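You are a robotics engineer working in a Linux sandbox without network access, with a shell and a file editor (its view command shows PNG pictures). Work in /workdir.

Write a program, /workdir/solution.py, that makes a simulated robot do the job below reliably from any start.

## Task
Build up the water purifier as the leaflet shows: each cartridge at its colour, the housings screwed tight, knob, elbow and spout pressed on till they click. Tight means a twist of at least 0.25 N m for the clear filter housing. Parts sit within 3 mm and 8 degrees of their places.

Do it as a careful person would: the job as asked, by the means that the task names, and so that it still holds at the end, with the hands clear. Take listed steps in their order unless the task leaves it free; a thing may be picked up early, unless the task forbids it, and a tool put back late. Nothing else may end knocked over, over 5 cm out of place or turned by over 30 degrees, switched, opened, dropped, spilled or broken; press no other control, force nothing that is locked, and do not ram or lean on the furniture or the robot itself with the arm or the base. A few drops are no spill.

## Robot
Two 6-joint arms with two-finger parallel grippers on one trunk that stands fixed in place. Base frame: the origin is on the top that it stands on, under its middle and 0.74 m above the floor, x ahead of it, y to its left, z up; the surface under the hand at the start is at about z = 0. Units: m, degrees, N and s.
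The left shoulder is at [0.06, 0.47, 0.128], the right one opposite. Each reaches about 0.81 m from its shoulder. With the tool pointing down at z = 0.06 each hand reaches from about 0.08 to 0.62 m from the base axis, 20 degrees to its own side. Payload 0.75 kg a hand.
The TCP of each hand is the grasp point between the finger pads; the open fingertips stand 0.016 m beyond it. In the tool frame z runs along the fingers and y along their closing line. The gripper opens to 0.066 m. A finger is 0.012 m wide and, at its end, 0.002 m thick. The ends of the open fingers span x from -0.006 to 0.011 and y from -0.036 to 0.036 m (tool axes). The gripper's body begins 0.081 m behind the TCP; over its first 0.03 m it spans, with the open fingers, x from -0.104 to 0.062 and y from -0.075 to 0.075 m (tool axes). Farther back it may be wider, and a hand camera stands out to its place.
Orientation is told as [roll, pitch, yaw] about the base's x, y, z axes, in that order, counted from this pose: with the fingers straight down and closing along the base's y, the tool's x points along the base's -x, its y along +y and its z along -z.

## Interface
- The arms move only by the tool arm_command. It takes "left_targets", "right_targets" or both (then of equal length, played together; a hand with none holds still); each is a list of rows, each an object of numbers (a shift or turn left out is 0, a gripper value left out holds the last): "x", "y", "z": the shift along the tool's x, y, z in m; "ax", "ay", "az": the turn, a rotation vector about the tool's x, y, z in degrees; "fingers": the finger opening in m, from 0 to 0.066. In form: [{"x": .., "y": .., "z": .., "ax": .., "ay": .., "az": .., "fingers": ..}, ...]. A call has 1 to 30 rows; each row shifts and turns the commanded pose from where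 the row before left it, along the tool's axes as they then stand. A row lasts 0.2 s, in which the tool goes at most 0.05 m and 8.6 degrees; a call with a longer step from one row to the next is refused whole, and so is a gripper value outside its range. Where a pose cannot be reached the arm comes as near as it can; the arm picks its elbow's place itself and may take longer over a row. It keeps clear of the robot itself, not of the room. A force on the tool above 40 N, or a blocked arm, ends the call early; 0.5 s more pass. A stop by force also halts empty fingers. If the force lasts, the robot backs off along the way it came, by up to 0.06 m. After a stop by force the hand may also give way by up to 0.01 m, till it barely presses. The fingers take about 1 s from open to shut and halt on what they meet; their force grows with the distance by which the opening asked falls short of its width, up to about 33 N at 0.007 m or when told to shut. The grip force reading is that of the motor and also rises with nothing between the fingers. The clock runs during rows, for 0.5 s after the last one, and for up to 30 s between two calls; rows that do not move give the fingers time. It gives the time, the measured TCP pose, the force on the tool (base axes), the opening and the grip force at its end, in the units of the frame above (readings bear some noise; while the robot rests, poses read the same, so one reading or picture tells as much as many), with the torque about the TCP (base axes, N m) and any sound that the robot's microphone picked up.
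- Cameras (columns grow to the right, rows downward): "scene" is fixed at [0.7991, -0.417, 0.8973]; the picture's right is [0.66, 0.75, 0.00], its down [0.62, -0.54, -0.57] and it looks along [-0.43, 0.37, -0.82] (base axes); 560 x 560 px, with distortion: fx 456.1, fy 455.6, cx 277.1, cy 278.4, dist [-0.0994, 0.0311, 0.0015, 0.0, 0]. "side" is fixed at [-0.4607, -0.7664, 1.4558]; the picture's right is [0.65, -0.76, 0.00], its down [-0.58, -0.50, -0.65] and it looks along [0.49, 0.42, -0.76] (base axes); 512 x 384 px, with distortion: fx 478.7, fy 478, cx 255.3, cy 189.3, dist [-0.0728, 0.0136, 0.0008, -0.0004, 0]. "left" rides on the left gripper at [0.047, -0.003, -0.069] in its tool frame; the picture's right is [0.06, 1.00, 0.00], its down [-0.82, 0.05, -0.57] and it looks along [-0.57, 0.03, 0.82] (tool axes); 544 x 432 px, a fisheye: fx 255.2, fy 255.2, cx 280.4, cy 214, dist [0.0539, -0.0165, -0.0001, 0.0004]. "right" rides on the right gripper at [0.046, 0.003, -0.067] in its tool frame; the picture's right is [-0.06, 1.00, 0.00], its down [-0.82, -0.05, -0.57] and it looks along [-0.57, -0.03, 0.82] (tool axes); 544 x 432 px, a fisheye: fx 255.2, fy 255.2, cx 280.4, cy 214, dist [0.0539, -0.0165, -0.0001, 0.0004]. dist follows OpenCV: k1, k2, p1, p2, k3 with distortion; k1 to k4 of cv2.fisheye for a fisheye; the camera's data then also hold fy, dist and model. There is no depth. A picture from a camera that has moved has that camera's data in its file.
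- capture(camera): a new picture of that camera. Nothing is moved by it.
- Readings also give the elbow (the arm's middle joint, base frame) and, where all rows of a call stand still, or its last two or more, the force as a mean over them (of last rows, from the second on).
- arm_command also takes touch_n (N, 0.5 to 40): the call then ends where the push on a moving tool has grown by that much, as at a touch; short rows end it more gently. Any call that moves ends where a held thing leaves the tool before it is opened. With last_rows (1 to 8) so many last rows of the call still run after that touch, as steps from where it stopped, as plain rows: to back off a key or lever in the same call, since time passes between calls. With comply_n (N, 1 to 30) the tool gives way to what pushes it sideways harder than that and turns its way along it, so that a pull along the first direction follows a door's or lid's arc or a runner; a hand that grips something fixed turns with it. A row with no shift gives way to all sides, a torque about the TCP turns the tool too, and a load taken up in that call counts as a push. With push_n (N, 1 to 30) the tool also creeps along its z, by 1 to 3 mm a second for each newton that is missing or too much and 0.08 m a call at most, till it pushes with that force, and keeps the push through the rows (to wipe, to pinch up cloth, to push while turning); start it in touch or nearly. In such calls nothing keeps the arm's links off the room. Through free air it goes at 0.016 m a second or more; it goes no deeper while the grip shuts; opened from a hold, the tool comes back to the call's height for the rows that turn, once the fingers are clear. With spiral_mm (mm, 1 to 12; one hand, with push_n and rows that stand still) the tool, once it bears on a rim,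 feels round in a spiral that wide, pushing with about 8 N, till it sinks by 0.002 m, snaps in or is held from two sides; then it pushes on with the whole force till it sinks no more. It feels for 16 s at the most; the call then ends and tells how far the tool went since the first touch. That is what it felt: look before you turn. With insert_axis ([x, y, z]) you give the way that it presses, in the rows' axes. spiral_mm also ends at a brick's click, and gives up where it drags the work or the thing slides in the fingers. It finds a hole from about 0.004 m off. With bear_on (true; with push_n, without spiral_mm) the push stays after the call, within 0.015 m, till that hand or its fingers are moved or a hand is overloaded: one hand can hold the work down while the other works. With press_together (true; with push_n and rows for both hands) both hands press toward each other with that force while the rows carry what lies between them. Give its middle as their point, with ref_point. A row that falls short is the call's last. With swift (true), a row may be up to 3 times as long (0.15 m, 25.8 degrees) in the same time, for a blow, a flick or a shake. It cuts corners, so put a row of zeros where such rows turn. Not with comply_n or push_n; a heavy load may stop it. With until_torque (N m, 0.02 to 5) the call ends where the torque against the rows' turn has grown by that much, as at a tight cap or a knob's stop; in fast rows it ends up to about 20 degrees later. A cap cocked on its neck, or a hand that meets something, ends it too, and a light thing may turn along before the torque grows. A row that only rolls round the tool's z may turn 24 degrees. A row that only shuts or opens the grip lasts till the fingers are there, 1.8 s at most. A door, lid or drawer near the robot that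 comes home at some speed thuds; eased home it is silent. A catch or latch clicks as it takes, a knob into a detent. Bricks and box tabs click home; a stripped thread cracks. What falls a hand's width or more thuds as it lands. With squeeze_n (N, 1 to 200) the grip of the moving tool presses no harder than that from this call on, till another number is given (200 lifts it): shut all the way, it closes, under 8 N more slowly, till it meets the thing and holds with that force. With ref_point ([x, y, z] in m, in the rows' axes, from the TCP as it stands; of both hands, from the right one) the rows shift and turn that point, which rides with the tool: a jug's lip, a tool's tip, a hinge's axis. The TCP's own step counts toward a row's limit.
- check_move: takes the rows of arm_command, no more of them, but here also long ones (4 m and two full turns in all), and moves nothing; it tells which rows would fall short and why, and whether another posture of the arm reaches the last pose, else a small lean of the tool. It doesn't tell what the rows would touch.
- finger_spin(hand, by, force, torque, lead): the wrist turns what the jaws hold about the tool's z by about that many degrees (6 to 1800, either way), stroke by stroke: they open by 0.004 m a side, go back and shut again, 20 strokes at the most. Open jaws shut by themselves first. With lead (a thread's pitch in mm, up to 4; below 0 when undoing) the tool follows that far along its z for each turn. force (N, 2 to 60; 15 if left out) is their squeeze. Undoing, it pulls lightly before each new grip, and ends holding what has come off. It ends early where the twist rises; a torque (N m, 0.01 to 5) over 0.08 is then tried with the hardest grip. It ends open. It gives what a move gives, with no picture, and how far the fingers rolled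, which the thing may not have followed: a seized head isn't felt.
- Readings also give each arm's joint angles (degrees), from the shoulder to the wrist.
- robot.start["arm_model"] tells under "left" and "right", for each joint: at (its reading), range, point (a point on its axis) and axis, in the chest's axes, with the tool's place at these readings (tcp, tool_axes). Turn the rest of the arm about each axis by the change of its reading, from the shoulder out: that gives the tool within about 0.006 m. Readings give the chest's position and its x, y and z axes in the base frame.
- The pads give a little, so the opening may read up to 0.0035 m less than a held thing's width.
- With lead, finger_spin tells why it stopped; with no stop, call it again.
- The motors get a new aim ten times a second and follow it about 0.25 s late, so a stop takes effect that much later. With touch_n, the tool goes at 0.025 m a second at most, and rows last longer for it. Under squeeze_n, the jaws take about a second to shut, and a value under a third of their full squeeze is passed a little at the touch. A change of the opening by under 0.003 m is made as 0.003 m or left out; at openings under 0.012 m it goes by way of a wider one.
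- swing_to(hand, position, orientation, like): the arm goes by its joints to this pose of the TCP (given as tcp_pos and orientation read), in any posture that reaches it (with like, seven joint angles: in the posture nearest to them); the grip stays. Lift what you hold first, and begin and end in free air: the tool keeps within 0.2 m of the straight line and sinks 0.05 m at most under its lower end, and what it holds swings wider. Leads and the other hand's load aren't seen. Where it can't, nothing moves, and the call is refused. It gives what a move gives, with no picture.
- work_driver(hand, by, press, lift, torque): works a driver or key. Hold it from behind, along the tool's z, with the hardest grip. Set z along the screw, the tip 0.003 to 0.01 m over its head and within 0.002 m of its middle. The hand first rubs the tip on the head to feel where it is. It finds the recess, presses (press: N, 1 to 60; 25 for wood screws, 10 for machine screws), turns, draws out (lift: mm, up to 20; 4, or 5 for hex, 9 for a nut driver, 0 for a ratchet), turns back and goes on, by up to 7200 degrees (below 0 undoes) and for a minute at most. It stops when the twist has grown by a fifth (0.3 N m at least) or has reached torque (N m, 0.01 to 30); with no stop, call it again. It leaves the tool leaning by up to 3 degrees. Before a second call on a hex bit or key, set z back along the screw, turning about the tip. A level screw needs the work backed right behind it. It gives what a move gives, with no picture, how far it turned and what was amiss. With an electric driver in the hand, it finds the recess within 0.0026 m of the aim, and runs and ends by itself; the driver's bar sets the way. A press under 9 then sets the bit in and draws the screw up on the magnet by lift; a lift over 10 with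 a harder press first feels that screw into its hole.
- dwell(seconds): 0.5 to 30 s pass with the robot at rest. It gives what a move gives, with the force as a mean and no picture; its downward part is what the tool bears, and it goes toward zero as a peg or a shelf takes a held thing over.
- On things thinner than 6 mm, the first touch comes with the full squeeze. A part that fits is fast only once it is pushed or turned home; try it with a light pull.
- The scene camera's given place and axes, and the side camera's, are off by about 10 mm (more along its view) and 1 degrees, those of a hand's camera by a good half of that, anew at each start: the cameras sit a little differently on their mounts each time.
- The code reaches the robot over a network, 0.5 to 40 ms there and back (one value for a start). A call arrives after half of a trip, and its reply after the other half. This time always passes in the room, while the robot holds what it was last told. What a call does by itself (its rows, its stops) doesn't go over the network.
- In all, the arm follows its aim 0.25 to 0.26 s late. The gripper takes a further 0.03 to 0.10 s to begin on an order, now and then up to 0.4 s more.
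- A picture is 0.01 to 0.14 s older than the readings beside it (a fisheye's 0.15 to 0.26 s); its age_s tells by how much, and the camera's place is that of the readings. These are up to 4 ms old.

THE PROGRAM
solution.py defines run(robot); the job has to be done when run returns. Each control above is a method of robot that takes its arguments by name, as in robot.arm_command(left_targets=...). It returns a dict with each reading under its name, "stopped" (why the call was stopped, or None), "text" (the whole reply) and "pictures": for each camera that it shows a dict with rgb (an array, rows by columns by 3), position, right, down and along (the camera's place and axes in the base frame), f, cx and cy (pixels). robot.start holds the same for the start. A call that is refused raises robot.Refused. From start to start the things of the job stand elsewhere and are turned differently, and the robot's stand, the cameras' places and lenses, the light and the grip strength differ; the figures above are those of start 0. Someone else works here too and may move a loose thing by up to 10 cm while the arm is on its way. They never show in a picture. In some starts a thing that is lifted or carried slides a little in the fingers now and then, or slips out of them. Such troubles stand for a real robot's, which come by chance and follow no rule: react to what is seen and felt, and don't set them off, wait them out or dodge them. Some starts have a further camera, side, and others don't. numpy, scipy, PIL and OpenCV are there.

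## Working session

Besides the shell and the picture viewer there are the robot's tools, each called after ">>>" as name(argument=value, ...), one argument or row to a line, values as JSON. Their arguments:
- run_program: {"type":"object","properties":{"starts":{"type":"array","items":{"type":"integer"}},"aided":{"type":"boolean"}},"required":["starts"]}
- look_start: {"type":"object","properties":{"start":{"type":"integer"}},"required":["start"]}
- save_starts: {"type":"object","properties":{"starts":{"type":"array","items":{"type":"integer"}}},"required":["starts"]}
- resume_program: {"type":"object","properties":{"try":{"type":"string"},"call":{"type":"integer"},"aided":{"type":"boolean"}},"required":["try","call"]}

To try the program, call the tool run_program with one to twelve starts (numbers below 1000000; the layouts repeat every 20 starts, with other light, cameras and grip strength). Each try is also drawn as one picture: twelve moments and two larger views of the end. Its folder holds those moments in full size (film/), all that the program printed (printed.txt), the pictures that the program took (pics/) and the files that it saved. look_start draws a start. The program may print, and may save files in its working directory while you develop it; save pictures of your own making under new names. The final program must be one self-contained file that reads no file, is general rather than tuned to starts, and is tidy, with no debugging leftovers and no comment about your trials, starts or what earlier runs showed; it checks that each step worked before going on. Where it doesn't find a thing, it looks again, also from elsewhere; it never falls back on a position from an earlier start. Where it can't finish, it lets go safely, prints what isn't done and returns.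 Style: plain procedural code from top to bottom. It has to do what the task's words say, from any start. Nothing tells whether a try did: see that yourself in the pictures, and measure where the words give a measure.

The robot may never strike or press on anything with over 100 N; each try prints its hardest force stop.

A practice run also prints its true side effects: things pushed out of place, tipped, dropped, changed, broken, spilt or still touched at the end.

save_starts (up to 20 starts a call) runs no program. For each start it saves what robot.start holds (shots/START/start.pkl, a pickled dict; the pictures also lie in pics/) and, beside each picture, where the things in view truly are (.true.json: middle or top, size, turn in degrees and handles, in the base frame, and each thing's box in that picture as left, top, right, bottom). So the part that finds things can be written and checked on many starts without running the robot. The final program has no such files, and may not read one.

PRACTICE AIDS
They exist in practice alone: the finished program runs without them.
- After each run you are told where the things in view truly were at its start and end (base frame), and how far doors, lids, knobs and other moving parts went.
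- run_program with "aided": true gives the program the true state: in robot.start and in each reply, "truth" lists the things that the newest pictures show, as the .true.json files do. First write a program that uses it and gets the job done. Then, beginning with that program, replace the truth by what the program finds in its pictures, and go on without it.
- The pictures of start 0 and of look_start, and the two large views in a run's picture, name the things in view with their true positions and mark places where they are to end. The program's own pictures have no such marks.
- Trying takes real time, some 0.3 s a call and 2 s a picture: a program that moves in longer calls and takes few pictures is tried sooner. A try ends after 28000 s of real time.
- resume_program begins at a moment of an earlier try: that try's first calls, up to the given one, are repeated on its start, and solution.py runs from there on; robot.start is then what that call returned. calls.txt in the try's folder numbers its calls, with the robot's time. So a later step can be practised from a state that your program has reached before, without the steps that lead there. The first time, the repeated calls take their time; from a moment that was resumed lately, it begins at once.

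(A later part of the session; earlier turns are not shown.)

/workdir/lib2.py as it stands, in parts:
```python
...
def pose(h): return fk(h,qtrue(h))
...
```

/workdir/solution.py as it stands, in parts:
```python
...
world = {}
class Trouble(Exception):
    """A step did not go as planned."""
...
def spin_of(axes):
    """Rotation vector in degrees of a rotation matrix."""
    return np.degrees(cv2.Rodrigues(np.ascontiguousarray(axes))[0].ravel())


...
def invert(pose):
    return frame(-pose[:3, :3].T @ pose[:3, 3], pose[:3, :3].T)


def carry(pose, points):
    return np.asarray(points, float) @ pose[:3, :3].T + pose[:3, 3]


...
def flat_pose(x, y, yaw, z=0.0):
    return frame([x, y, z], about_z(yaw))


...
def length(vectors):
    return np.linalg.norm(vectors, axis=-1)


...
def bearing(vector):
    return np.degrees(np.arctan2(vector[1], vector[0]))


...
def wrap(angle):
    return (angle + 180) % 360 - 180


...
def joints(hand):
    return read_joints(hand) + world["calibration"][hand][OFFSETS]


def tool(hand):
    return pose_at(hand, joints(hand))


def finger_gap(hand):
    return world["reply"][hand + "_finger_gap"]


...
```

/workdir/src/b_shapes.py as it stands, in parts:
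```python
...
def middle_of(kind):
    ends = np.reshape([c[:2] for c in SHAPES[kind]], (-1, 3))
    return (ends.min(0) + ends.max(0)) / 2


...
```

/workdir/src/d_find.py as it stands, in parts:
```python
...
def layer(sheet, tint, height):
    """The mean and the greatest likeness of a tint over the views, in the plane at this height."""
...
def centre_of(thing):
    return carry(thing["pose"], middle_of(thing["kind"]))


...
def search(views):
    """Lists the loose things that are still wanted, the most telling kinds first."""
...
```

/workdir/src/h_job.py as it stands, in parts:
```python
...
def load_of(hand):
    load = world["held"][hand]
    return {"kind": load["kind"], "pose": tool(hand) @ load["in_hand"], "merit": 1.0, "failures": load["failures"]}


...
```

```bash
cd /workdir && cat > src/dev1.py <<'E'

# ======== development only ========
import pickle, time, traceback, builtins, base64, zlib
np.set_printoptions(suppress=True,linewidth=220,precision=1)
OUT=open('out.txt','w'); DEV={'truth':None,'n':0}; SHOTS=[]
def now(): return world['reply'].get('time_s',0)
def say(*a): builtins.print(f'{now():6.1f}',*a,file=OUT,flush=True)
def print(*a): builtins.print(*a); say('PRINT',*a)
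NAME={'base':'base','black':'black filter','holder':'#'}
def truth(kind,near=None):
    T=[t for t in DEV['truth'] or [] if NAME.get(kind,kind) in t['name']]
    if T and near is not None: return min(T,key=lambda t:length(np.array(t['centre'])-near))
    return T[0] if T else None
def tbase():
    b=truth('base')
    if b: DEV['base']=flat_pose(*b['centre'][:2],b['yaw'])
    return DEV.get('base')
def tilt(p): return np.degrees(np.arccos(np.clip(p[2,2],-1,1)))
def cmp(kind,pose):
    c=carry(pose,middle_of(kind)); s=f'{kind} {c*1e3} y{bearing(pose[:,0]):.0f} t{tilt(pose):.0f}'
    B=tbase()
    if B is not None:
        g=world['base'][:3,3]-B[:3,3]; t=truth(kind,c-g)
        if t: s+=f" | err {(c-g-t['centre'])*1e3} y{t['yaw']} t{t['tilt']}"
    return s
def onb(kind,pose):
    c=carry(pose,middle_of(kind)); s=f'onbase {carry(invert(world["base"]),c)*1e3} t{tilt(pose):.1f}'; B=tbase()
    if B is not None:
        t=truth(kind,c)
        if t: s+=f" | true {carry(invert(B),t['centre'])*1e3} y{wrap(t['yaw']-bearing(B[:,0])):.0f} t{t['tilt']} z{t['foot_top_z']}"
    return s
def force(h): r=world['reply']; return f"F{r[h+'_contact_force']} T{r[h+'_wrist_torque']} g{r[h+'_finger_gap']}"
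def after(name,fn):
    old=globals()[name]
    def new(*a,**k):
        r=old(*a,**k)
        try: fn(r,*a,**k)
        except Exception: say('LOGERR',name,traceback.format_exc()[-300:])
        return r
    globals()[name]=new
def before(name,fn):
    old=globals()[name]
    def new(*a,**k):
        fn(*a,**k); return old(*a,**k)
    globals()[name]=new
def _call(r,name,**k):
    DEV['n']+=1
    if r.get('truth'): DEV['truth']=r['truth']
    if r['stopped'] or r.get('heard'): say('  !',name,(r['stopped'] or '')[:110],r.get('heard') or '')
    if 'spiral_mm' in k: say('  spiral',r['text'][-260:].replace('\n',' '))
    if 'short' in r['text'] or 'reach' in r['text']: say('  text',[l for l in r['text'].split('\n') if 'short' in l or 'reach' in l][0][:200])
after('call',_call)
def _look(v,h):
    v['id']=len(SHOTS); SHOTS.append(dict(hand=h,joints=v['joints'],gap=finger_gap(h),time=now(),pic={k:x for k,x in v['lens'].items() if k!='rgb'},truth=DEV['truth'],
       state=pickle.dumps({k:world.get(k) for k in('calibration','mount','white','base','things','fitted','held','leaflet','wanted','decoys','begun')})))
after('look',_look)
FITS=[]
def _fit(r,kind,*a,**k): FITS.append((kind,round(r['share'],2),r['support']))
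after('fit',_fit)
def bcmp():
    B=tbase(); b=world['base']
    return f"base {b[:2,3]*1e3} {bearing(b[:,0]):.1f}"+(f" | true {B[:2,3]*1e3} {bearing(B[:,0]):.0f}" if B is not None else '')
after('calibrate',lambda s:say('calibrated',len(world['sightings']),f'rms {np.sqrt(np.mean(s.fun[34:]**2)):.2f}',bcmp()))
after('search',lambda r,v:say('search',f'#{v[0]["id"]}',*[f"{t['kind'][:4]}{t['rank']}:{t['merit']:.2f}@{centre_of(t)[:2]*1e3//1}" for t in world['things']]))
after('choose_places',lambda r:say('places',r[0]*1e3,r[1][:2,3]*1e3,round(bearing(r[1][:,0]))))
after('plan_drag',lambda r,p:say('drag plan',len(r[1]),len(p)-1))
after('drag',lambda r,*a:say('dragged',bcmp()))
after('seek_base',lambda r:say('seek',bcmp()))
after('read_labels',lambda r,v:say('labels',r))
after('examine',lambda r,t:say(' examine',f'#{len(SHOTS)-2}',r,cmp(t['kind'],t['pose']),f"share {t.get('share',0):.2f}",t.get('racked') or '',FITS[-5:] if not r else ''))
after('plan',lambda l,t,g:say(' plan',l['hand'],f"cost {l['cost']:.1f} final {l['final']} tilts",*[round(180-tilt(l[k]@l['grasp']['pose'])) for k in('before','after')],'point',l['grasp']['point']*1e3))
after('pick',lambda r,t,l:say(' picked',f'#{len(SHOTS)-1}',FITS[-1],cmp(t['kind'],load_of(l['hand'])['pose']),'g',finger_gap(l['hand'])))
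def _rl0(h,v): DEV['ih']=world['held'][h]['in_hand'].copy()
def _rl(r,h,v):
    l=load_of(h); a,b=DEV['ih'],world['held'][h]['in_hand']; m=middle_of(l['kind'])
    say('  load',f'#{v["id"]}',[f[1:] for f in FITS[-3:]],'d',(carry(b,m)-carry(a,m))*1e3,spin_of(b[:3,:3]@a[:3,:3].T))
before('refit_load',_rl0); after('refit_load',_rl)
def _rb0(v,o=None): DEV['b0']=world['base'].copy()
before('refit_base',_rb0)
after('refit_base',lambda r,v,o=None:say('  base',f'#{v["id"]}',FITS[-1][1:],'d',(r[:3,3]-DEV['b0'][:3,3])*1e3,f"{wrap(bearing(r[:,0])-bearing(DEV['b0'][:,0])):.1f}"))
def lcmp(h): l=load_of(h); return onb(l['kind'],l['pose'])
after('line_up',lambda g,l:say(' lined up',lcmp(l['hand'])))
after('lower',lambda g,l:say(' lowered',lcmp(l['hand']),force(l['hand'])))
after('bear_down',lambda r,h,g,p,f:say('  bear',f,(carry(tool(h),p)-carry(g,p))*1e3,force(h),(truth(world['begun'],carry(g,p)) or {}).get('foot_top_z')))
after('release',lambda t,h:say(' released',onb(t['kind'],t['pose'])))
def _cmd(r,rows,**k):
    for h,R in rows.items():
        if set(R[0])<={'az','z'} and R[0] and (len(R)==1 or r['stopped']): say('  twist',f'{joints(h)[5]:.1f} z{tool(h)[2,3]*1e3:.1f}',force(h),(truth('housing',tool(h)[:3,3]) or {}).get('foot_top_z'))
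after('command',_cmd)
after('screw_tight',lambda h,t,s:say(' screwed',onb('housing',world['base']@s),bcmp()))
after('confirm',lambda r,h,t,s:say(' CONFIRMED',FITS[-1],onb(t['kind'],t['pose'])))
def snapshot(tag):
    w={k:v for k,v in world.items() if k not in('robot','reply','sheet')}
    if 'sheet' in world:
        s=world['sheet']; w['sheet']=dict(cells=s['cells'].astype(np.float32),views=[],rays={0:[],1:[]},layers={k:tuple(np.round(x,1) for x in layer(s,k[0],k[1]*CELL)) for k in(('plain',1),('wood',0))})
    open(f'w_{now():.1f}.pkz','wb').write(zlib.compress(pickle.dumps((w,DEV.get('colours'),DEV.get('step',0)))))
def _build(name,kind,seat):
    say('=====',name,f'cpu {time.process_time():.0f} calls {DEV["n"]} pics {len(SHOTS)}'); snapshot(name); DEV['step']=DEV.get('step',0)+1
    if DEV['step']>LAST_STEP: raise Trouble('dev stop')
before('build_on',_build)
after('prepare',lambda c:DEV.update(colours=c))
real_run=run
def run(robot):
    global begin,prepare,steps
    DEV['truth']=robot.start.get('truth'); key=f"{robot.start['time_s']:.1f}"
    if key in SAVED:
        w,colours,step=pickle.loads(zlib.decompress(base64.b85decode(SAVED[key]))); DEV.update(colours=colours,step=step); all_steps=steps
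        begin=lambda robot:world.update(w,robot=robot,reply=robot.start); prepare=lambda:colours; steps=lambda c:all_steps(c)[step:]
    try: real_run(robot)
    except Exception: say(traceback.format_exc()); raise
    finally:
        say('END',f'cpu {time.process_time():.0f} calls {DEV["n"]} pics {len(SHOTS)}'); pickle.dump(SHOTS,open('shots.pkl','wb'))
E
cat > build.py <<'E'
import sys,glob,base64,re
src=''.join(open(f).read() for f in sorted(glob.glob('/workdir/src/[a-z]_*.py')))
if sys.argv[1]!='final':
    saved={re.search(r'w_([\d.]+)\.pkz',f)[1]:base64.b85encode(open(f,'rb').read()).decode() for f in sys.argv[2:]}
    src+=open('/workdir/src/dev1.py').read()+f'LAST_STEP={int(sys.argv[1])}\nSAVED={saved!r}\n'
compile(src,'s','exec'); open('/workdir/solution.py','w').write(src); print(len(src),src.count('\n'))
E
python3 build.py 99; python3 -c "import pyflakes" 2>&1
```

```text
97712 1974
Traceback (most recent call last):
  File "<string>", line 1, in <module>
    import pyflakes
ModuleNotFoundError: No module named 'pyflakes'
```

>>> run_program(
  starts=[40,45,48,55],
  aided=true,
)

```text
start 40: the program ran to its end; ended at 490 s after 445 calls; force stops 0; side effects: none; picture: runs/022_start40/film.png
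truly, at the start (base frame, m): purifier base middle [0.442, 0.027, 0.029], turned -91.0 degrees; red sealing ring middle [0.33, 0.438, 0.013], turned -102.0 degrees; white filter cartridge middle [0.466, 0.298, 0.047], turned 169.0 degrees; blue cartridge stopper middle [0.529, 0.3, 0.013], turned -139.0 degrees; red sealing ring middle [0.312, 0.352, 0.013], turned -102.0 degrees; black filter cartridge middle [0.434, 0.216, 0.047], turned -133.0 degrees; blue cartridge stopper middle [0.549, 0.474, 0.009], turned 156.0 degrees; red sealing ring middle [0.294, 0.266, 0.013], turned -102.0 degrees; orange filter cartridge middle [0.496, 0.403, 0.047], turned -102.0 degrees; blue cartridge stopper middle [0.377, 0.248, 0.013], turned -102.0 degrees; clear filter housing middle [0.48, -0.187, 0.061], turned -90.0 degrees; clear filter housing middle [0.512, -0.266, 0.032], turned -75.0 degrees; clear filter housing middle [0.511, -0.383, 0.061], turned -70.0 degrees; blue inlet elbow middle [0.412, -0.279, 0.012], turned -77.0 degrees; black flow knob middle [0.281, -0.342, 0.014], turned 25.0 degrees; swan neck spout middle [0.359, -0.205, 0.076], turned -90.0 degrees
truly, at the end (base frame, m): purifier base middle [0.245, -0.003, 0.029], turned -6.0 degrees; red sealing ring middle [0.399, 0.41, 0.006], turned 119.0 degrees; white filter cartridge middle [0.466, 0.298, 0.047], turned 169.0 degrees; blue cartridge stopper middle [0.529, 0.3, 0.013], turned -139.0 degrees; red sealing ring middle [0.16, 0.034, 0.037], turned -36.0 degrees; black filter cartridge middle [0.434, 0.216, 0.047], turned -133.0 degrees; blue cartridge stopper middle [0.549, 0.474, 0.009], turned 156.0 degrees; red sealing ring middle [0.159, 0.034, 0.032], turned -62.0 degrees; orange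 filter cartridge middle [0.496, 0.403, 0.047], turned -102.0 degrees; blue cartridge stopper middle [0.377, 0.248, 0.013], turned -102.0 degrees; clear filter housing middle [0.48, -0.187, 0.061], turned -90.0 degrees; clear filter housing middle [0.512, -0.266, 0.032], turned -75.0 degrees; clear filter housing middle [0.511, -0.383, 0.061], turned -70.0 degrees; blue inlet elbow middle [0.412, -0.279, 0.012], turned -77.0 degrees; black flow knob middle [0.281, -0.342, 0.014], turned 25.0 degrees; swan neck spout middle [0.359, -0.205, 0.076], turned -90.0 degrees
sealing ring 1: the base is not where it was
sealing ring 1: the base is not where it was
sealing ring 1: the base is not where it was
sealing ring 1: no hand can take it as it lies
sealing ring 1: the base is not where it was
sealing ring 1: the base is not where it was
Stopped: it could not be fitted
Not done: sealing ring 1, sealing ring 2, sealing ring 3, cartridge 1, cartridge 2, cartridge 3, stopper 1, stopper 2, stopper 3, housing 1, housing 2, housing 3, knob, elbow, spout

start 45: the program ran to its end; ended at 2376 s after 2211 calls; force stops 0; side effects: none; picture: runs/022_start45/film.png
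truly, at the start (base frame, m): purifier base middle [0.381, -0.048, 0.029], turned 2.0 degrees; red sealing ring middle [0.31, 0.323, 0.013], turned -90.0 degrees; white filter cartridge middle [0.51, 0.21, 0.047], turned 162.0 degrees; blue cartridge stopper middle [0.559, 0.298, 0.01], turned -157.0 degrees; red sealing ring middle [0.31, 0.235, 0.013], turned -90.0 degrees; black filter cartridge middle [0.48, 0.147, 0.047], turned -90.0 degrees; blue cartridge stopper middle [0.418, 0.22, 0.013], turned 102.0 degrees; red sealing ring middle [0.31, 0.147, 0.013], turned -90.0 degrees; orange filter cartridge middle [0.48, 0.323, 0.047], turned -90.0 degrees; blue cartridge stopper middle [0.472, 0.088, 0.009], turned 159.0 degrees; clear filter housing middle [0.448, -0.286, 0.032], turned -44.0 degrees; clear filter housing middle [0.51, -0.448, 0.032], turned 78.0 degrees; clear filter housing middle [0.522, -0.583, 0.028], turned 143.0 degrees; blue inlet elbow middle [0.377, -0.371, 0.012], turned 1.0 degrees; black flow knob middle [0.303, -0.546, 0.01], turned 126.0 degrees; swan neck spout middle [0.359, -0.305, 0.076], turned -90.0 degrees
truly, at the end (base frame, m): purifier base middle [0.25, 0.0, 0.029], turned -4.0 degrees; red sealing ring middle [0.339, 0.021, 0.032], turned -48.0 degrees; white filter cartridge middle [0.164, 0.034, 0.087], turned 173.0 degrees; blue cartridge stopper middle [0.559, 0.298, 0.01], turned -157.0 degrees; red sealing ring middle [0.251, 0.028, 0.032], turned -62.0 degrees; black filter cartridge middle [0.48, 0.147, 0.047], turned -90.0 degrees; blue cartridge stopper middle [0.418, 0.22, 0.013], turned 102.0 degrees; red sealing ring middle [0.163, 0.035, 0.032], turned -64.0 degrees; orange filter cartridge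 middle [0.48, 0.323, 0.047], turned -90.0 degrees; blue cartridge stopper middle [0.472, 0.088, 0.009], turned 159.0 degrees; clear filter housing middle [0.448, -0.286, 0.032], turned -44.0 degrees; clear filter housing middle [0.51, -0.448, 0.032], turned 78.0 degrees; clear filter housing middle [0.522, -0.583, 0.028], turned 143.0 degrees; blue inlet elbow middle [0.377, -0.371, 0.012], turned 1.0 degrees; black flow knob middle [0.303, -0.546, 0.01], turned 126.0 degrees; swan neck spout middle [0.359, -0.305, 0.076], turned -90.0 degrees
moving the base: the left arm cannot swing there: it found no way there; nothing moved
cartridge 1: it does not sit right
cartridge 1: it is not to be found
cartridge 1: it is not to be found
cartridge 1: it is not to be found
cartridge 1: it is not to be found
cartridge 1: it is not to be found
Stopped: it could not be fitted
Not done: cartridge 1, cartridge 2, cartridge 3, stopper 1, stopper 2, stopper 3, housing 1, housing 2, housing 3, knob, elbow, spout

start 48: the program ran to its end; ended at 2234 s after 2026 calls; force stops 0; side effects: none; picture: runs/022_start48/film.png
truly, at the start (base frame, m): purifier base middle [0.362, 0.081, 0.029], turned 23.0 degrees; red sealing ring middle [0.31, 0.473, 0.013], turned -90.0 degrees; white filter cartridge middle [0.517, 0.368, 0.047], turned 11.0 degrees; blue cartridge stopper middle [0.531, 0.46, 0.013], turned -4.0 degrees; red sealing ring middle [0.31, 0.385, 0.013], turned -90.0 degrees; black filter cartridge middle [0.501, 0.297, 0.047], turned -29.0 degrees; blue cartridge stopper middle [0.388, 0.401, 0.013], turned -146.0 degrees; red sealing ring middle [0.31, 0.297, 0.013], turned -90.0 degrees; orange filter cartridge middle [0.48, 0.473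, 0.047], turned -90.0 degrees; blue cartridge stopper middle [0.395, 0.297, 0.013], turned -90.0 degrees; clear filter housing middle [0.46, -0.121, 0.061], turned -78.0 degrees; clear filter housing middle [0.491, -0.251, 0.032], turned 117.0 degrees; clear filter housing middle [0.428, -0.432, 0.028], turned 161.0 degrees; blue inlet elbow middle [0.374, -0.212, 0.012], turned 169.0 degrees; black flow knob middle [0.335, -0.398, 0.01], turned 89.0 degrees; swan neck spout middle [0.346, -0.164, 0.076], turned -78.0 degrees
truly, at the end (base frame, m): purifier base middle [0.253, -0.003, 0.029], turned -2.0 degrees; red sealing ring middle [0.341, 0.022, 0.032], turned 103.0 degrees; white filter cartridge middle [0.166, 0.027, 0.087], turned 7.0 degrees; blue cartridge stopper middle [0.531, 0.46, 0.013], turned -4.0 degrees; red sealing ring middle [0.165, 0.027, 0.032], turned -77.0 degrees; black filter cartridge middle [0.501, 0.297, 0.047], turned -29.0 degrees; blue cartridge stopper middle [0.388, 0.401, 0.013], turned -146.0 degrees; red sealing ring middle [0.254, 0.024, 0.032], turned -57.0 degrees; orange filter cartridge middle [0.48, 0.473, 0.047], turned -90.0 degrees; blue cartridge stopper middle [0.395, 0.297, 0.013], turned -90.0 degrees; clear filter housing middle [0.46, -0.121, 0.061], turned -78.0 degrees; clear filter housing middle [0.491, -0.251, 0.032], turned 117.0 degrees; clear filter housing middle [0.428, -0.432, 0.028], turned 161.0 degrees; blue inlet elbow middle [0.374, -0.212, 0.012], turned 169.0 degrees; black flow knob middle [0.335, -0.398, 0.01], turned 89.0 degrees; swan neck spout middle [0.346, -0.164, 0.076], turned -78.0 degrees
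moving the base: stopped in row 1 (left hand): the held thing left the tool; the commanded pose is now the measured one
getting ready: stopped (left hand): the held thing left the tool; the commanded pose is now the measured one
getting ready: stopped (right hand): the held thing left the tool; the commanded pose is now the measured one
sealing ring 3: the base is not where it was
sealing ring 3: stopped in row 3 (left hand): the held thing left the tool; the commanded pose is now the measured one
sealing ring 3: it is not between the fingers as it should be
sealing ring 3: the base is not where it was
cartridge 1: it does not sit right
cartridge 1: it does not sit right
cartridge 1: it is not to be found
cartridge 1: it is not to be found
cartridge 1: it is not to be found
cartridge 1: it is not to be found
Stopped: it could not be fitted
Not done: cartridge 1, cartridge 2, cartridge 3, stopper 1, stopper 2, stopper 3, housing 1, housing 2, housing 3, knob, elbow, spout

start 55: the program crashed; ended at 1587 s after 1470 calls; force stops 0; side effects: none; picture: runs/022_start55/film.png
truly, at the start (base frame, m): purifier base middle [0.32, 0.005, 0.029], turned -165.0 degrees; red sealing ring middle [0.26, 0.373, 0.013], turned -90.0 degrees; white filter cartridge middle [0.419, 0.259, 0.047], turned -96.0 degrees; blue cartridge stopper middle [0.374, 0.391, 0.013], turned 126.0 degrees; red sealing ring middle [0.26, 0.285, 0.013], turned -90.0 degrees; black filter cartridge middle [0.43, 0.197, 0.047], turned -90.0 degrees; blue cartridge stopper middle [0.36, 0.301, 0.013], turned -135.0 degrees; red sealing ring middle [0.26, 0.197, 0.013], turned -90.0 degrees; orange filter cartridge middle [0.433, 0.397, 0.047], turned 162.0 degrees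; blue cartridge stopper middle [0.345, 0.197, 0.013], turned -90.0 degrees; clear filter housing middle [0.397, -0.236, 0.032], turned -29.0 degrees; clear filter housing middle [0.43, -0.325, 0.061], turned -90.0 degrees; clear filter housing middle [0.43, -0.413, 0.061], turned -90.0 degrees; blue inlet elbow middle [0.346, -0.303, 0.012], turned -149.0 degrees; black flow knob middle [0.295, -0.403, 0.014], turned 158.0 degrees; swan neck spout middle [0.309, -0.255, 0.076], turned -90.0 degrees
truly, at the end (base frame, m): purifier base middle [0.25, 0.005, 0.029], turned -7.0 degrees; red sealing ring middle [0.34, 0.022, 0.032], turned -42.0 degrees; white filter cartridge middle [0.166, 0.044, 0.087], turned -103.0 degrees; blue cartridge stopper middle [0.374, 0.393, 0.013], turned 126.0 degrees; red sealing ring middle [0.253, 0.033, 0.032], turned -63.0 degrees; black filter cartridge middle [0.428, 0.198, 0.047], turned -91.0 degrees; blue cartridge stopper middle [0.36, 0.303, 0.013], turned -136.0 degrees; red sealing ring middle [0.166, 0.043, 0.032], turned -64.0 degrees; orange filter cartridge middle [0.434, 0.398, 0.047], turned 162.0 degrees; blue cartridge stopper middle [0.343, 0.199, 0.013], turned -91.0 degrees; clear filter housing middle [0.397, -0.236, 0.032], turned -29.0 degrees; clear filter housing middle [0.43, -0.325, 0.061], turned -90.0 degrees; clear filter housing middle [0.43, -0.413, 0.061], turned -90.0 degrees; blue inlet elbow middle [0.346, -0.303, 0.012], turned -149.0 degrees; black flow knob middle [0.295, -0.403, 0.014], turned 158.0 degrees; swan neck spout middle [0.309, -0.255, 0.076], turned -90.0 degrees
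moving the base: stopped in row 1 (right hand): the held thing left the tool; the commanded pose is now the measured one
cartridge 1: it does not sit right
cartridge 1: it is not to be found
cartridge 1: it is not to be found
cartridge 1: it is not to be found
Traceback (most recent call last):
  File "solution.py", line 1969, in run
    try: real_run(robot)
         ~~~~~~~~^^^^^^^
  File "solution.py", line 1853, in run
    build_on(*to_do[0])
    ~~~~~~~~^^^^^^^^^^^
  File "solution.py", line 1904, in new
    fn(*a,**k); return old(*a,**k)
                       ~~~^^^^^^^^
  File "solution.py", line 1777, in build_on
    hand, thing = fit_cartridge(kind, seat)
                  ~~~~~~~~~~~~~^^^^^^^^^^^^
  File "solution.py", line 1661, in fit_cartridge
    leg = fetch(colour, turns_of(seat), 0.0135)
  File "solution.py", line 1620, in fetch
    thing = locate(kind)
  File "solution.py", line 1169, in locate
    search(survey(number + 1))
           ~~~~~~^^^^^^^^^^^^
  File "solution.py", line 1062, in survey
    travel(hand, overhead(hand, *place))
    ~~~~~~^^^^^^^^^^^^^^^^^^^^^^^^^^^^^^
  File "solution.py", line 1004, in travel
    start, end, group = joints(hand), joints_for(hand, goal), obstacles()
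                        ~~~~~~^^^^^^
  File "solution.py", line 157, in joints
    return read_joints(hand) + world["calibration"][hand][OFFSETS]
           ~~~~~~~~~~~~~~~~~~^~~~~~~~~~~~~~~~~~~~~~~~~~~~~~~~~~~~~
TypeError: unsupported operand type(s) for +: 'NoneType' and 'float'
```

```bash
cd /workdir && wc -l src/*.py && cut -c1-230 runs/022_start40/out.txt | head -70
```

```text
   301 src/a_arm.py
   110 src/b_shapes.py
   315 src/c_eye.py
   197 src/d_find.py
    42 src/dev0.py
   112 src/dev1.py
   257 src/e_room.py
   135 src/f_plan.py
   152 src/g_base.py
   393 src/h_job.py
  2014 total
 113.8 calibrated 20 rms 0.75 base [445.   28.6] -90.9 | true [442.  27.] -91
 113.8 search #0 hous0:0.34@[ 515. -382.] hous0:0.30@[ 483. -185.] hous1:0.25@[ 517. -265.] oran0:0.52@[497. 404.] blac0:0.52@[436. 218.] whit0:0.38@[467. 299.] ring0:0.91@[313. 353.] ring0:0.91@[295. 266.] ring0:0.90@[331. 439.] 
 113.8 places [250.  15.   0.] [250.  -0.] -5
 113.8 drag plan 18 18
 137.9   base #36 (0.9, 106) d [-0.  -0.3 -0.7] -0.1
 162.1 dragged base [250.9  -0.6] -5.2 | true [245.  -3.] -6
 167.2   base #37 (0.99, 189) d [-2.8 -0.4 -0.2] -0.3
 167.2 seek base [248.   -1.1] -5.5 | true [245.  -3.] -6
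 202.5 calibrated 28 rms 0.78 base [247.3  -1.7] -5.6 | true [245.  -3.] -6
 247.4 search #46 hous0:0.40@[ 514. -382.] hous0:0.33@[ 482. -185.] hous1:0.24@[ 516. -265.] blac0:0.60@[435. 218.] oran0:0.53@[496. 404.] whit0:0.39@[466. 299.] ring0:0.90@[294. 267.] ring0:0.89@[330. 439.] ring0:0.89@[312. 353.]
 247.4 labels ['white', 'black', 'orange']
 247.4 ===== sealing ring 1 cpu 37 calls 164 pics 62
 267.2  examine #62 True ring [294.7 267.6  14.2] y77 t0 | err [-1.6  0.3  1.2] y-102.0 t0 share 0.97 True 
 267.2  plan left cost 3.6 final True tilts 0 10 point [  0. -26.   0.]
 277.7  picked #64 ('ring', 0.75, 24) ring [294.1 268.3  47.2] y-104 t0 | err [-1.2  0.  -0.8] y-100.0 t1 g 0.0039
 282.7   load #65 [(1.0, 20), (0.95, 19), (0.6, 12)] d [ 0.4 -0.2 -0.5] [-2.4  0.7  0. ]
 282.7   base #65 (0.98, 45) d [ 0.6  0.  -0.3] 0.2
 285.6   load #66 [(0.95, 18), (0.95, 19), (0.7, 14)] d [ 0.  -0.  -0.1] [ 0.3 -0.2  0. ]
 285.6   base #66 (0.89, 31) d [ 0.1 -0.  -0.1] -0.1
 286.5  lined up onbase [-85.3  29.6  67.7] t9.9 | true [-85.5  29.2  68. ] y-56 t11 z[0.06, 0.075]
 293.6  released onbase [-88.   27.7  44.6] t9.7 | true [-89.4  27.8  32. ] y-56 t0 z[0.03, 0.035]
 294.6 PRINT sealing ring 1: the base is not where it was
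 302.2   base #68 (0.94, 158) d [-0.8  0.1 -0.2] -0.1
 302.2 seek base [247.2  -1.5] -5.6 | true [245.  -3.] -6
 310.0  examine #69 True ring [330.4 439.7  14.6] y76 t1 | err [-1.8  0.2  1.6] y-102.0 t0 share 1.00 True 
 310.0  plan left cost 3.9 final True tilts 1 10 point [  0. -26.   0.]
 320.8  picked #71 ('ring', 0.78, 25) ring [329.  439.7  44.3] y-104 t1 | err [-1.3  0.3  0.3] y-102.0 t1 g 0.0039
 326.4   load #72 [(0.94, 15), (1.0, 18), (0.62, 10)] d [-0.8 -0.1  4. ] [ 2.7  2.  -0. ]
 326.4   base #72 (0.7, 21) d [ 0.1 -0.2 -0.5] -0.2
 330.8   load #73 [(0.92, 11), (0.62, 8), (0.58, 7)] d [0. 0. 0.] [0. 0. 0.]
 330.8 PRINT sealing ring 1: the base is not where it was
 340.5  released onbase [125.3 385.2  13.5] t9.9 | true [124.2 387.1   6. ] y-179 t0 z[0.004, 0.009]
 345.5   base #74 (0.92, 155) d [ 0.1  0.1 -0.2] 0.2
 345.5 seek base [247.4  -1.5] -5.6 | true [245.  -3.] -6
 353.8  examine #75 True ring [312.7 353.5  14.8] y77 t1 | err [-1.8 -0.   1.8] y-102.0 t0 share 0.92 True 
 353.8  plan left cost 3.8 final True tilts 1 10 point [  0. -26.   0.]
 361.9  picked #77 ('ring', 1.0, 31) ring [311.4 354.2  48.5] y77 t1 | err [-2.  -0.2 -0.5] y-104.0 t1 g 0.0039
 367.1   load #78 [(1.0, 16), (0.88, 15), (0.65, 11)] d [-0.   0.5  0.3] [ 1.  -0.8 -0. ]
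 367.1   base #78 (0.68, 21) d [ 0.1 -0.5 -0.4] -0.4
 370.3   load #79 [(0.92, 12), (0.71, 10), (0.62, 8)] d [0. 0. 0.] [0. 0. 0.]
 370.3 PRINT sealing ring 1: the base is not where it was
 380.2  released onbase [ 89.  323.2  13.3] t9.6 | true [ 89.7 323.1   6. ] y-14 t0 z[0.004, 0.009]
 385.2   base #80 (0.95, 159) d [-0.1  0.6 -0.4] 0.4
 385.2 seek base [247.4  -1.4] -5.5 | true [245.  -3.] -6
 393.5  examine #81 True ring [161.7  34.4  34.3] y-0 t1 | err [ 0.3 -1.2  2.3] y-62.0 t0 share 0.83  
 393.5 PRINT sealing ring 1: no hand can take it as it lies
 402.1   base #83 (0.97, 163) d [-0.1  0.1 -0. ] -0.1
 402.1 seek base [247.3  -1.4] -5.6 | true [245.  -3.] -6
 409.7  examine #84 True ring [409.4 371.4   8.1] y-0 t1 | err [-1.9  0.8  2.1] y175.0 t0 share 1.00  
 409.7  plan left cost 3.1 final True tilts 1 10 point [  0. -26.   0.]
 419.0  picked #86 ('ring', 0.94, 29) ring [408.8 371.7  40.2] y-135 t1 | err [-1.5  0.   0.2] y176.0 t0 g 0.0031
 424.4   load #87 [(1.0, 16), (0.82, 14), (0.74, 14)] d [-0.7  0.6  0.3] [ 0.3 -0.9 -0. ]
 424.4   base #87 (0.71, 39) d [ 0.7 -0.7 -0.3] -0.1
 426.6   load #88 [(0.85, 11), (0.71, 10), (0.53, 8)] d [0. 0. 0.] [0. 0. 0.]
 426.6 PRINT sealing ring 1: the base is not where it was
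 436.5  released onbase [110.  425.2  13.9] t9.8 | true [110.  426.8   6. ] y125 t0 z[0.004, 0.009]
 441.5   base #89 (0.94, 158) d [-0.8  0.5 -0.2] 0.2
 441.5 seek base [247.2  -1.6] -5.5 | true [245.  -3.] -6
 449.7  examine #90 True ring [368.5 311.4   7.7] y-0 t1 | err [-1.7  1.   1.7] y-20.0 t0 share 1.00  
 449.7  plan left cost 3.5 final True tilts 1 10 point [  0. -26.   0.]
 461.6  picked #92 ('ring', 1.0, 31) ring [368.1 311.1  37.1] y120 t1 | err [-2.   0.7  1.1] y-17.0 t0 g 0.0028
 466.7   load #93 [(1.0, 16), (0.82, 14), (0.63, 12)] d [-1.1  1.   0.8] [-2.  -1.6  0. ]
 466.7   base #93 (0.71, 40) d [ 0.5 -0.2 -0.1] -0.3
 469.8   load #94 [(0.92, 12), (0.92, 11), (0.69, 9)] d [0. 0. 0.] [0. 0. 0.]
 469.8   base #94 (0.64, 21) d [ 0.2 -0.2 -0.1] -0.2
 472.8  lined up onbase [-91.2  27.   67.3] t10.0 | true [-90.4  27.7  66. ] y-31 t10 z[0.058, 0.075]
 479.7  released onbase [-88.7  27.7  44.3] t10.0 | true [-88.4  27.9  37. ] y-30 t0 z[0.035, 0.039]
 480.7 PRINT sealing ring 1: the base is not where it was
 488.4   base #96 (0.91, 153) d [-0.7  0.7 -0.2] 0.4
 488.4 seek base [247.2  -1.1] -5.6 | true [245.  -3.] -6
```

```bash
cd /workdir && cut -c1-200 runs/022_start45/out.txt | head -75; ls runs/022_start45 runs/022_start45/pics | head -30
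```

```text
 117.4 calibrated 20 rms 0.74 base [382.7 -48.9] 2.1 | true [381. -48.] 2
 117.4 search #0 hous1:0.35@[ 513. -448.] hous1:0.31@[ 523. -584.] hous1:0.29@[ 450. -288.] oran0:0.58@[481. 323.] blac0:0.50@[481. 146.] whit0:0.17@[511. 210.] ring0:0.91@[311. 234.] ring0:0.90@[311.
 117.4 places [240. -50.   0.] [250.  -0.] -5
 117.4 drag plan 8 8
 133.7 PRINT moving the base: the left arm cannot swing there: it found no way there; nothing moved
 136.7   base #36 (1.0, 205) d [ 0.4  0.4 -0.4] 0.1
 136.7 seek base [383.1 -48.5] 2.2 | true [381. -48.] 2
 136.7 drag plan 8 8
 146.8   base #37 (0.99, 89) d [-0.3 -0.2 -0. ] -0.1
 163.3 dragged base [251.3   0.2] -6.0 | true [250.   0.] -4
 168.2   base #38 (0.96, 156) d [ 0.4 -0.4 -0.7] 1.6
 168.2 seek base [251.7  -0.2] -4.4 | true [250.   0.] -4
 200.8 calibrated 28 rms 0.75 base [251.4  -0.6] -4.4 | true [250.   0.] -4
 244.7 search #47 hous1:0.34@[ 513. -448.] hous1:0.33@[ 522. -584.] hous1:0.30@[ 449. -288.] oran0:0.56@[481. 322.] blac0:0.53@[481. 146.] whit0:0.19@[510. 209.] ring0:0.91@[311. 146.] ring0:0.91@[311
 244.7 labels ['white', 'black', 'orange']
 244.7 ===== sealing ring 1 cpu 39 calls 162 pics 63
 264.6  examine #63 True ring [311.4 146.8  14.1] y90 t1 | err [-0.   0.4  1.1] y-90.0 t0 share 0.99 True 
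 264.6  plan left cost 3.6 final True tilts 1 10 point [  0. -26.   0.]
 275.8  picked #65 ('ring', 0.74, 25) ring [313.2 146.8  42. ] y-90 t1 | err [ 0.8 -0.6  0. ] y-89.0 t1 g 0.004
 280.3   load #66 [(0.89, 17), (0.82, 18), (0.41, 9)] d [ 0.1 -0.2 -0.2] [-0.6 -0.6 -0. ]
 280.3   base #66 (0.92, 49) d [0.4 0.2 0.1] -0.1
 282.5   load #67 [(0.84, 16), (0.73, 16), (0.41, 9)] d [ 0.  -0.1 -0.3] [-0.2  0.4 -0. ]
 282.5   base #67 (0.89, 32) d [ 0.2 -0.5 -0.1] 0.0
 282.5  lined up onbase [-85.8  29.7  67.9] t9.5 | true [-85.3  30.1  67. ] y-60 t10 z[0.059, 0.074]
 288.8  released onbase [-87.9  27.7  44.6] t9.8 | true [-89.2  28.8  32. ] y-60 t0 z[0.03, 0.035]
 289.8   base #68 (0.84, 21) d [-0.2  0.2 -0.1] 0.0
 289.8  CONFIRMED ('ring', 0.96, 22) onbase [-88.   28.   32.1] t0.0 | true [-89.2  28.8  32. ] y-60 t0 z[0.03, 0.035]
 289.8 ===== sealing ring 2 cpu 41 calls 190 pics 69
 296.9  examine #69 True ring [311.9 234.6  13.7] y90 t1 | err [0.1 0.2 0.7] y-90.0 t0 share 0.99 True 
 296.9  plan left cost 3.6 final True tilts 1 10 point [  0. -26.   0.]
 305.0  picked #71 ('ring', 0.88, 29) ring [310.8 235.3  47.4] y-89 t1 | err [ 0.  -0.   0.4] y-88.0 t0 g 0.004
 309.8   load #72 [(0.74, 14), (0.7, 14), (0.41, 9)] d [ 0.3 -0.2 -0. ] [-0.9 -0.2  0. ]
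 309.8   base #72 (0.79, 79) d [-0.2  0.1  0. ] -0.1
 315.0   load #73 [(0.74, 14), (0.73, 16), (0.36, 8)] d [-0.  -0.1 -0.2] [ 0.1 -0.1  0. ]
 315.0   base #73 (0.77, 61) d [ 0.3  0.1 -0.1] 0.1
 317.3  lined up onbase [ 2.1 29.6 67.5] t9.8 | true [ 2.  29.2 66. ] y-59 t10 z[0.059, 0.073]
 323.8  released onbase [-0.5 28.  44.2] t9.7 | true [-1. 28. 32.] y-58 t0 z[0.03, 0.035]
 324.8   base #74 (0.75, 52) d [-0.3  0.1 -0.6] -0.0
 324.8  CONFIRMED ('ring', 0.93, 14) onbase [-0.1 28.  31.6] t0.2 | true [-1. 28. 32.] y-58 t0 z[0.03, 0.035]
 324.8 ===== sealing ring 3 cpu 42 calls 223 pics 75
 332.3  examine #75 True ring [311.7 322.9  13.1] y90 t0 | err [0.1 0.2 0.1] y-90.0 t0 share 0.98 True 
 332.3  plan left cost 3.6 final True tilts 0 10 point [  0. -26.   0.]
 339.7  picked #77 ('ring', 0.84, 27) ring [311.5 322.7  46. ] y-90 t0 | err [ 0.8 -1.  -1. ] y-88.0 t1 g 0.004
 345.4   load #78 [(0.79, 15), (0.7, 14), (0.36, 8)] d [ 1.  -0.2 -0.3] [-1.1  1.7  0. ]
 345.4   base #78 (0.86, 44) d [ 0.5  0.4 -0.9] -0.3
 350.4   load #79 [(0.74, 14), (0.65, 13), (0.36, 8)] d [ 0.  -0.2 -0.1] [-0.3  0.2  0. ]
 350.4   base #79 (0.9, 44) d [-0.1  0.  -0.8] -0.1
 353.3  lined up onbase [88.5 30.7 65. ] t9.8 | true [89.1 30.3 64. ] y-44 t11 z[0.056, 0.072]
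 360.3  released onbase [88.8 29.3 43.7] t9.9 | true [87.3 27.2 32. ] y-44 t0 z[0.03, 0.035]
 361.3   base #80 (0.77, 33) d [-0.2 -0.3 -1.2] 0.2
 361.3  CONFIRMED ('ring', 0.86, 18) onbase [88. 28. 31.] t0.1 | true [87.3 27.2 32. ] y-44 t0 z[0.03, 0.035]
 361.3 ===== cartridge 1 cpu 44 calls 258 pics 81
 375.4  examine #81 True white [511.6 209.9  46.9] y-0 t0 | err [-0.3  0.1 -0.1] y162.0 t0 share 0.63  
 375.4  plan left cost 0.4 final True tilts 0 0 point [ 0.  0. 62.]
 385.5  picked #83 ('white', 0.77, 60) white [512.1 210.4  76.4] y-90 t1 | err [-0.8  0.6 -0.6] y162.0 t0 g 0.036
 390.5   load #84 [(0.39, 22), (0.36, 20), (0.15, 9)] d [0. 0. 0.] [0. 0. 0.]
 390.5   base #84 (0.84, 51) d [-0.5 -0.1 -0.8] 0.2
 392.4   load #85 [(0.38, 21), (0.29, 16), (0.17, 10)] d [0. 0. 0.] [0. 0. 0.]
 392.4   base #85 (0.76, 25) d [ 0.3 -0.7 -0.7] 0.0
 393.2  lined up onbase [-87.6  28.  104.5] t0.1 | true [-87.1  27.  104. ] y177 t0 z[0.062, 0.147]
 394.7  lowered onbase [-88.5  28.1  86.8] t0.2 | true [-88.2  27.9  87. ] y178 t0 z[0.044, 0.129] F[0.6, -2.0, 9.1] T[0.29, 0.23, -0.03] g0.036
 397.8  released onbase [-88.5  28.1  86.8] t0.2 | true [-88.2  27.9  87. ] y177 t0 z[0.044, 0.129]
 398.8   base #86 (0.81, 51) d [-0.8  0.7 -0.2] -0.0
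 404.5  examine #87 False white [165.2  34.3  86.8] y-4 t0 | err [ 0.4  0.6 -0.2] y173.0 t0 share 0.00  [('white', 0.09, 11), ('white', 0.27, 28), ('white', 0.16, 15), ('white', 0.24, 16), ('white', 0
 404.5 PRINT cartridge 1: it does not sit right
 412.5   base #89 (0.85, 96) d [ 0.2 -1.1 -0.8] -0.1
 412.5 seek base [251.1  -1.4] -4.4 | true [250.   0.] -4
 421.5  examine #90 False white [165.2  34.3  86.8] y-4 t0 | err [ 0.2  1.6 -0.2] y173.0 t0 share 0.00  [('white', 0.08, 9), ('white', 0.32, 32), ('white', 0.11, 9), ('white', 0.1, 14), ('white', 0.25
 464.4 search #92 hous1:0.34@[ 512. -448.] hous1:0.32@[ 522. -584.] hous1:0.31@[ 449. -288.] oran0:0.57@[481. 322.] blac0:0.53@[481. 146.] stop0:0.93@[419. 219.] stop0:0.80@[474.  87.] elbo2:0.75@[ 38
 525.1 search #108 hous1:0.29@[ 449. -287.] hous1:0.28@[ 524. -584.] hous1:0.25@[ 512. -449.] blac0:0.52@[481. 146.] oran0:0.50@[481. 322.] stop0:0.89@[474.  87.] stop0:0.87@[419. 219.] elbo2:0.76@[ 3
 576.1 search #126 hous1:0.34@[ 513. -448.] hous1:0.32@[ 523. -585.] hous1:0.30@[ 449. -288.] oran0:0.57@[481. 322.] blac0:0.54@[481. 146.] stop0:0.94@[419. 219.] stop0:0.80@[474.  87.] elbo2:0.74@[ 3
 637.4 search #142 hous1:0.29@[ 449. -287.] hous1:0.28@[ 524. -584.] hous1:0.26@[ 512. -448.] blac0:0.53@[481. 146.] oran0:0.50@[481. 322.] whit0:0.05@[541.  41.] stop0:0.91@[419. 219.] stop0:0.88@[47
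 657.6  examine #160 False white [541.   41.8  44. ] y1 t1 | err [375.9   9.1 -43. ] y173.0 t0 share 0.18  [('white', 0.15, 23), ('white', 0.14, 21), ('white', 0.19, 15), ('white', 0.09, 10), ('white'
 707.8 search #162 hous1:0.28@[ 450. -287.] hous1:0.26@[ 524. -584.] hous1:0.26@[ 512. -449.] blac0:0.52@[481. 146.] oran0:0.52@[481. 322.] stop0:0.91@[419. 219.] stop0:0.88@[473.  87.] elbo2:0.74@[ 3
 707.8 PRINT cartridge 1: it is not to be found
runs/022_start45:
calls.txt
film
film.png
out.txt
pics
printed.txt
shots.pkl
solution.py
w_244.7.pkz
w_289.8.pkz
w_324.8.pkz
w_361.3.pkz

runs/022_start45/pics:
000_left.json
000_left.png
000_right.json
000_right.png
000_scene.json
000_scene.png
000_side.json
000_side.png
009_left.json
009_left.png
012_left.json
012_left.png
016_left.json
016_left.png
019_left.json
```

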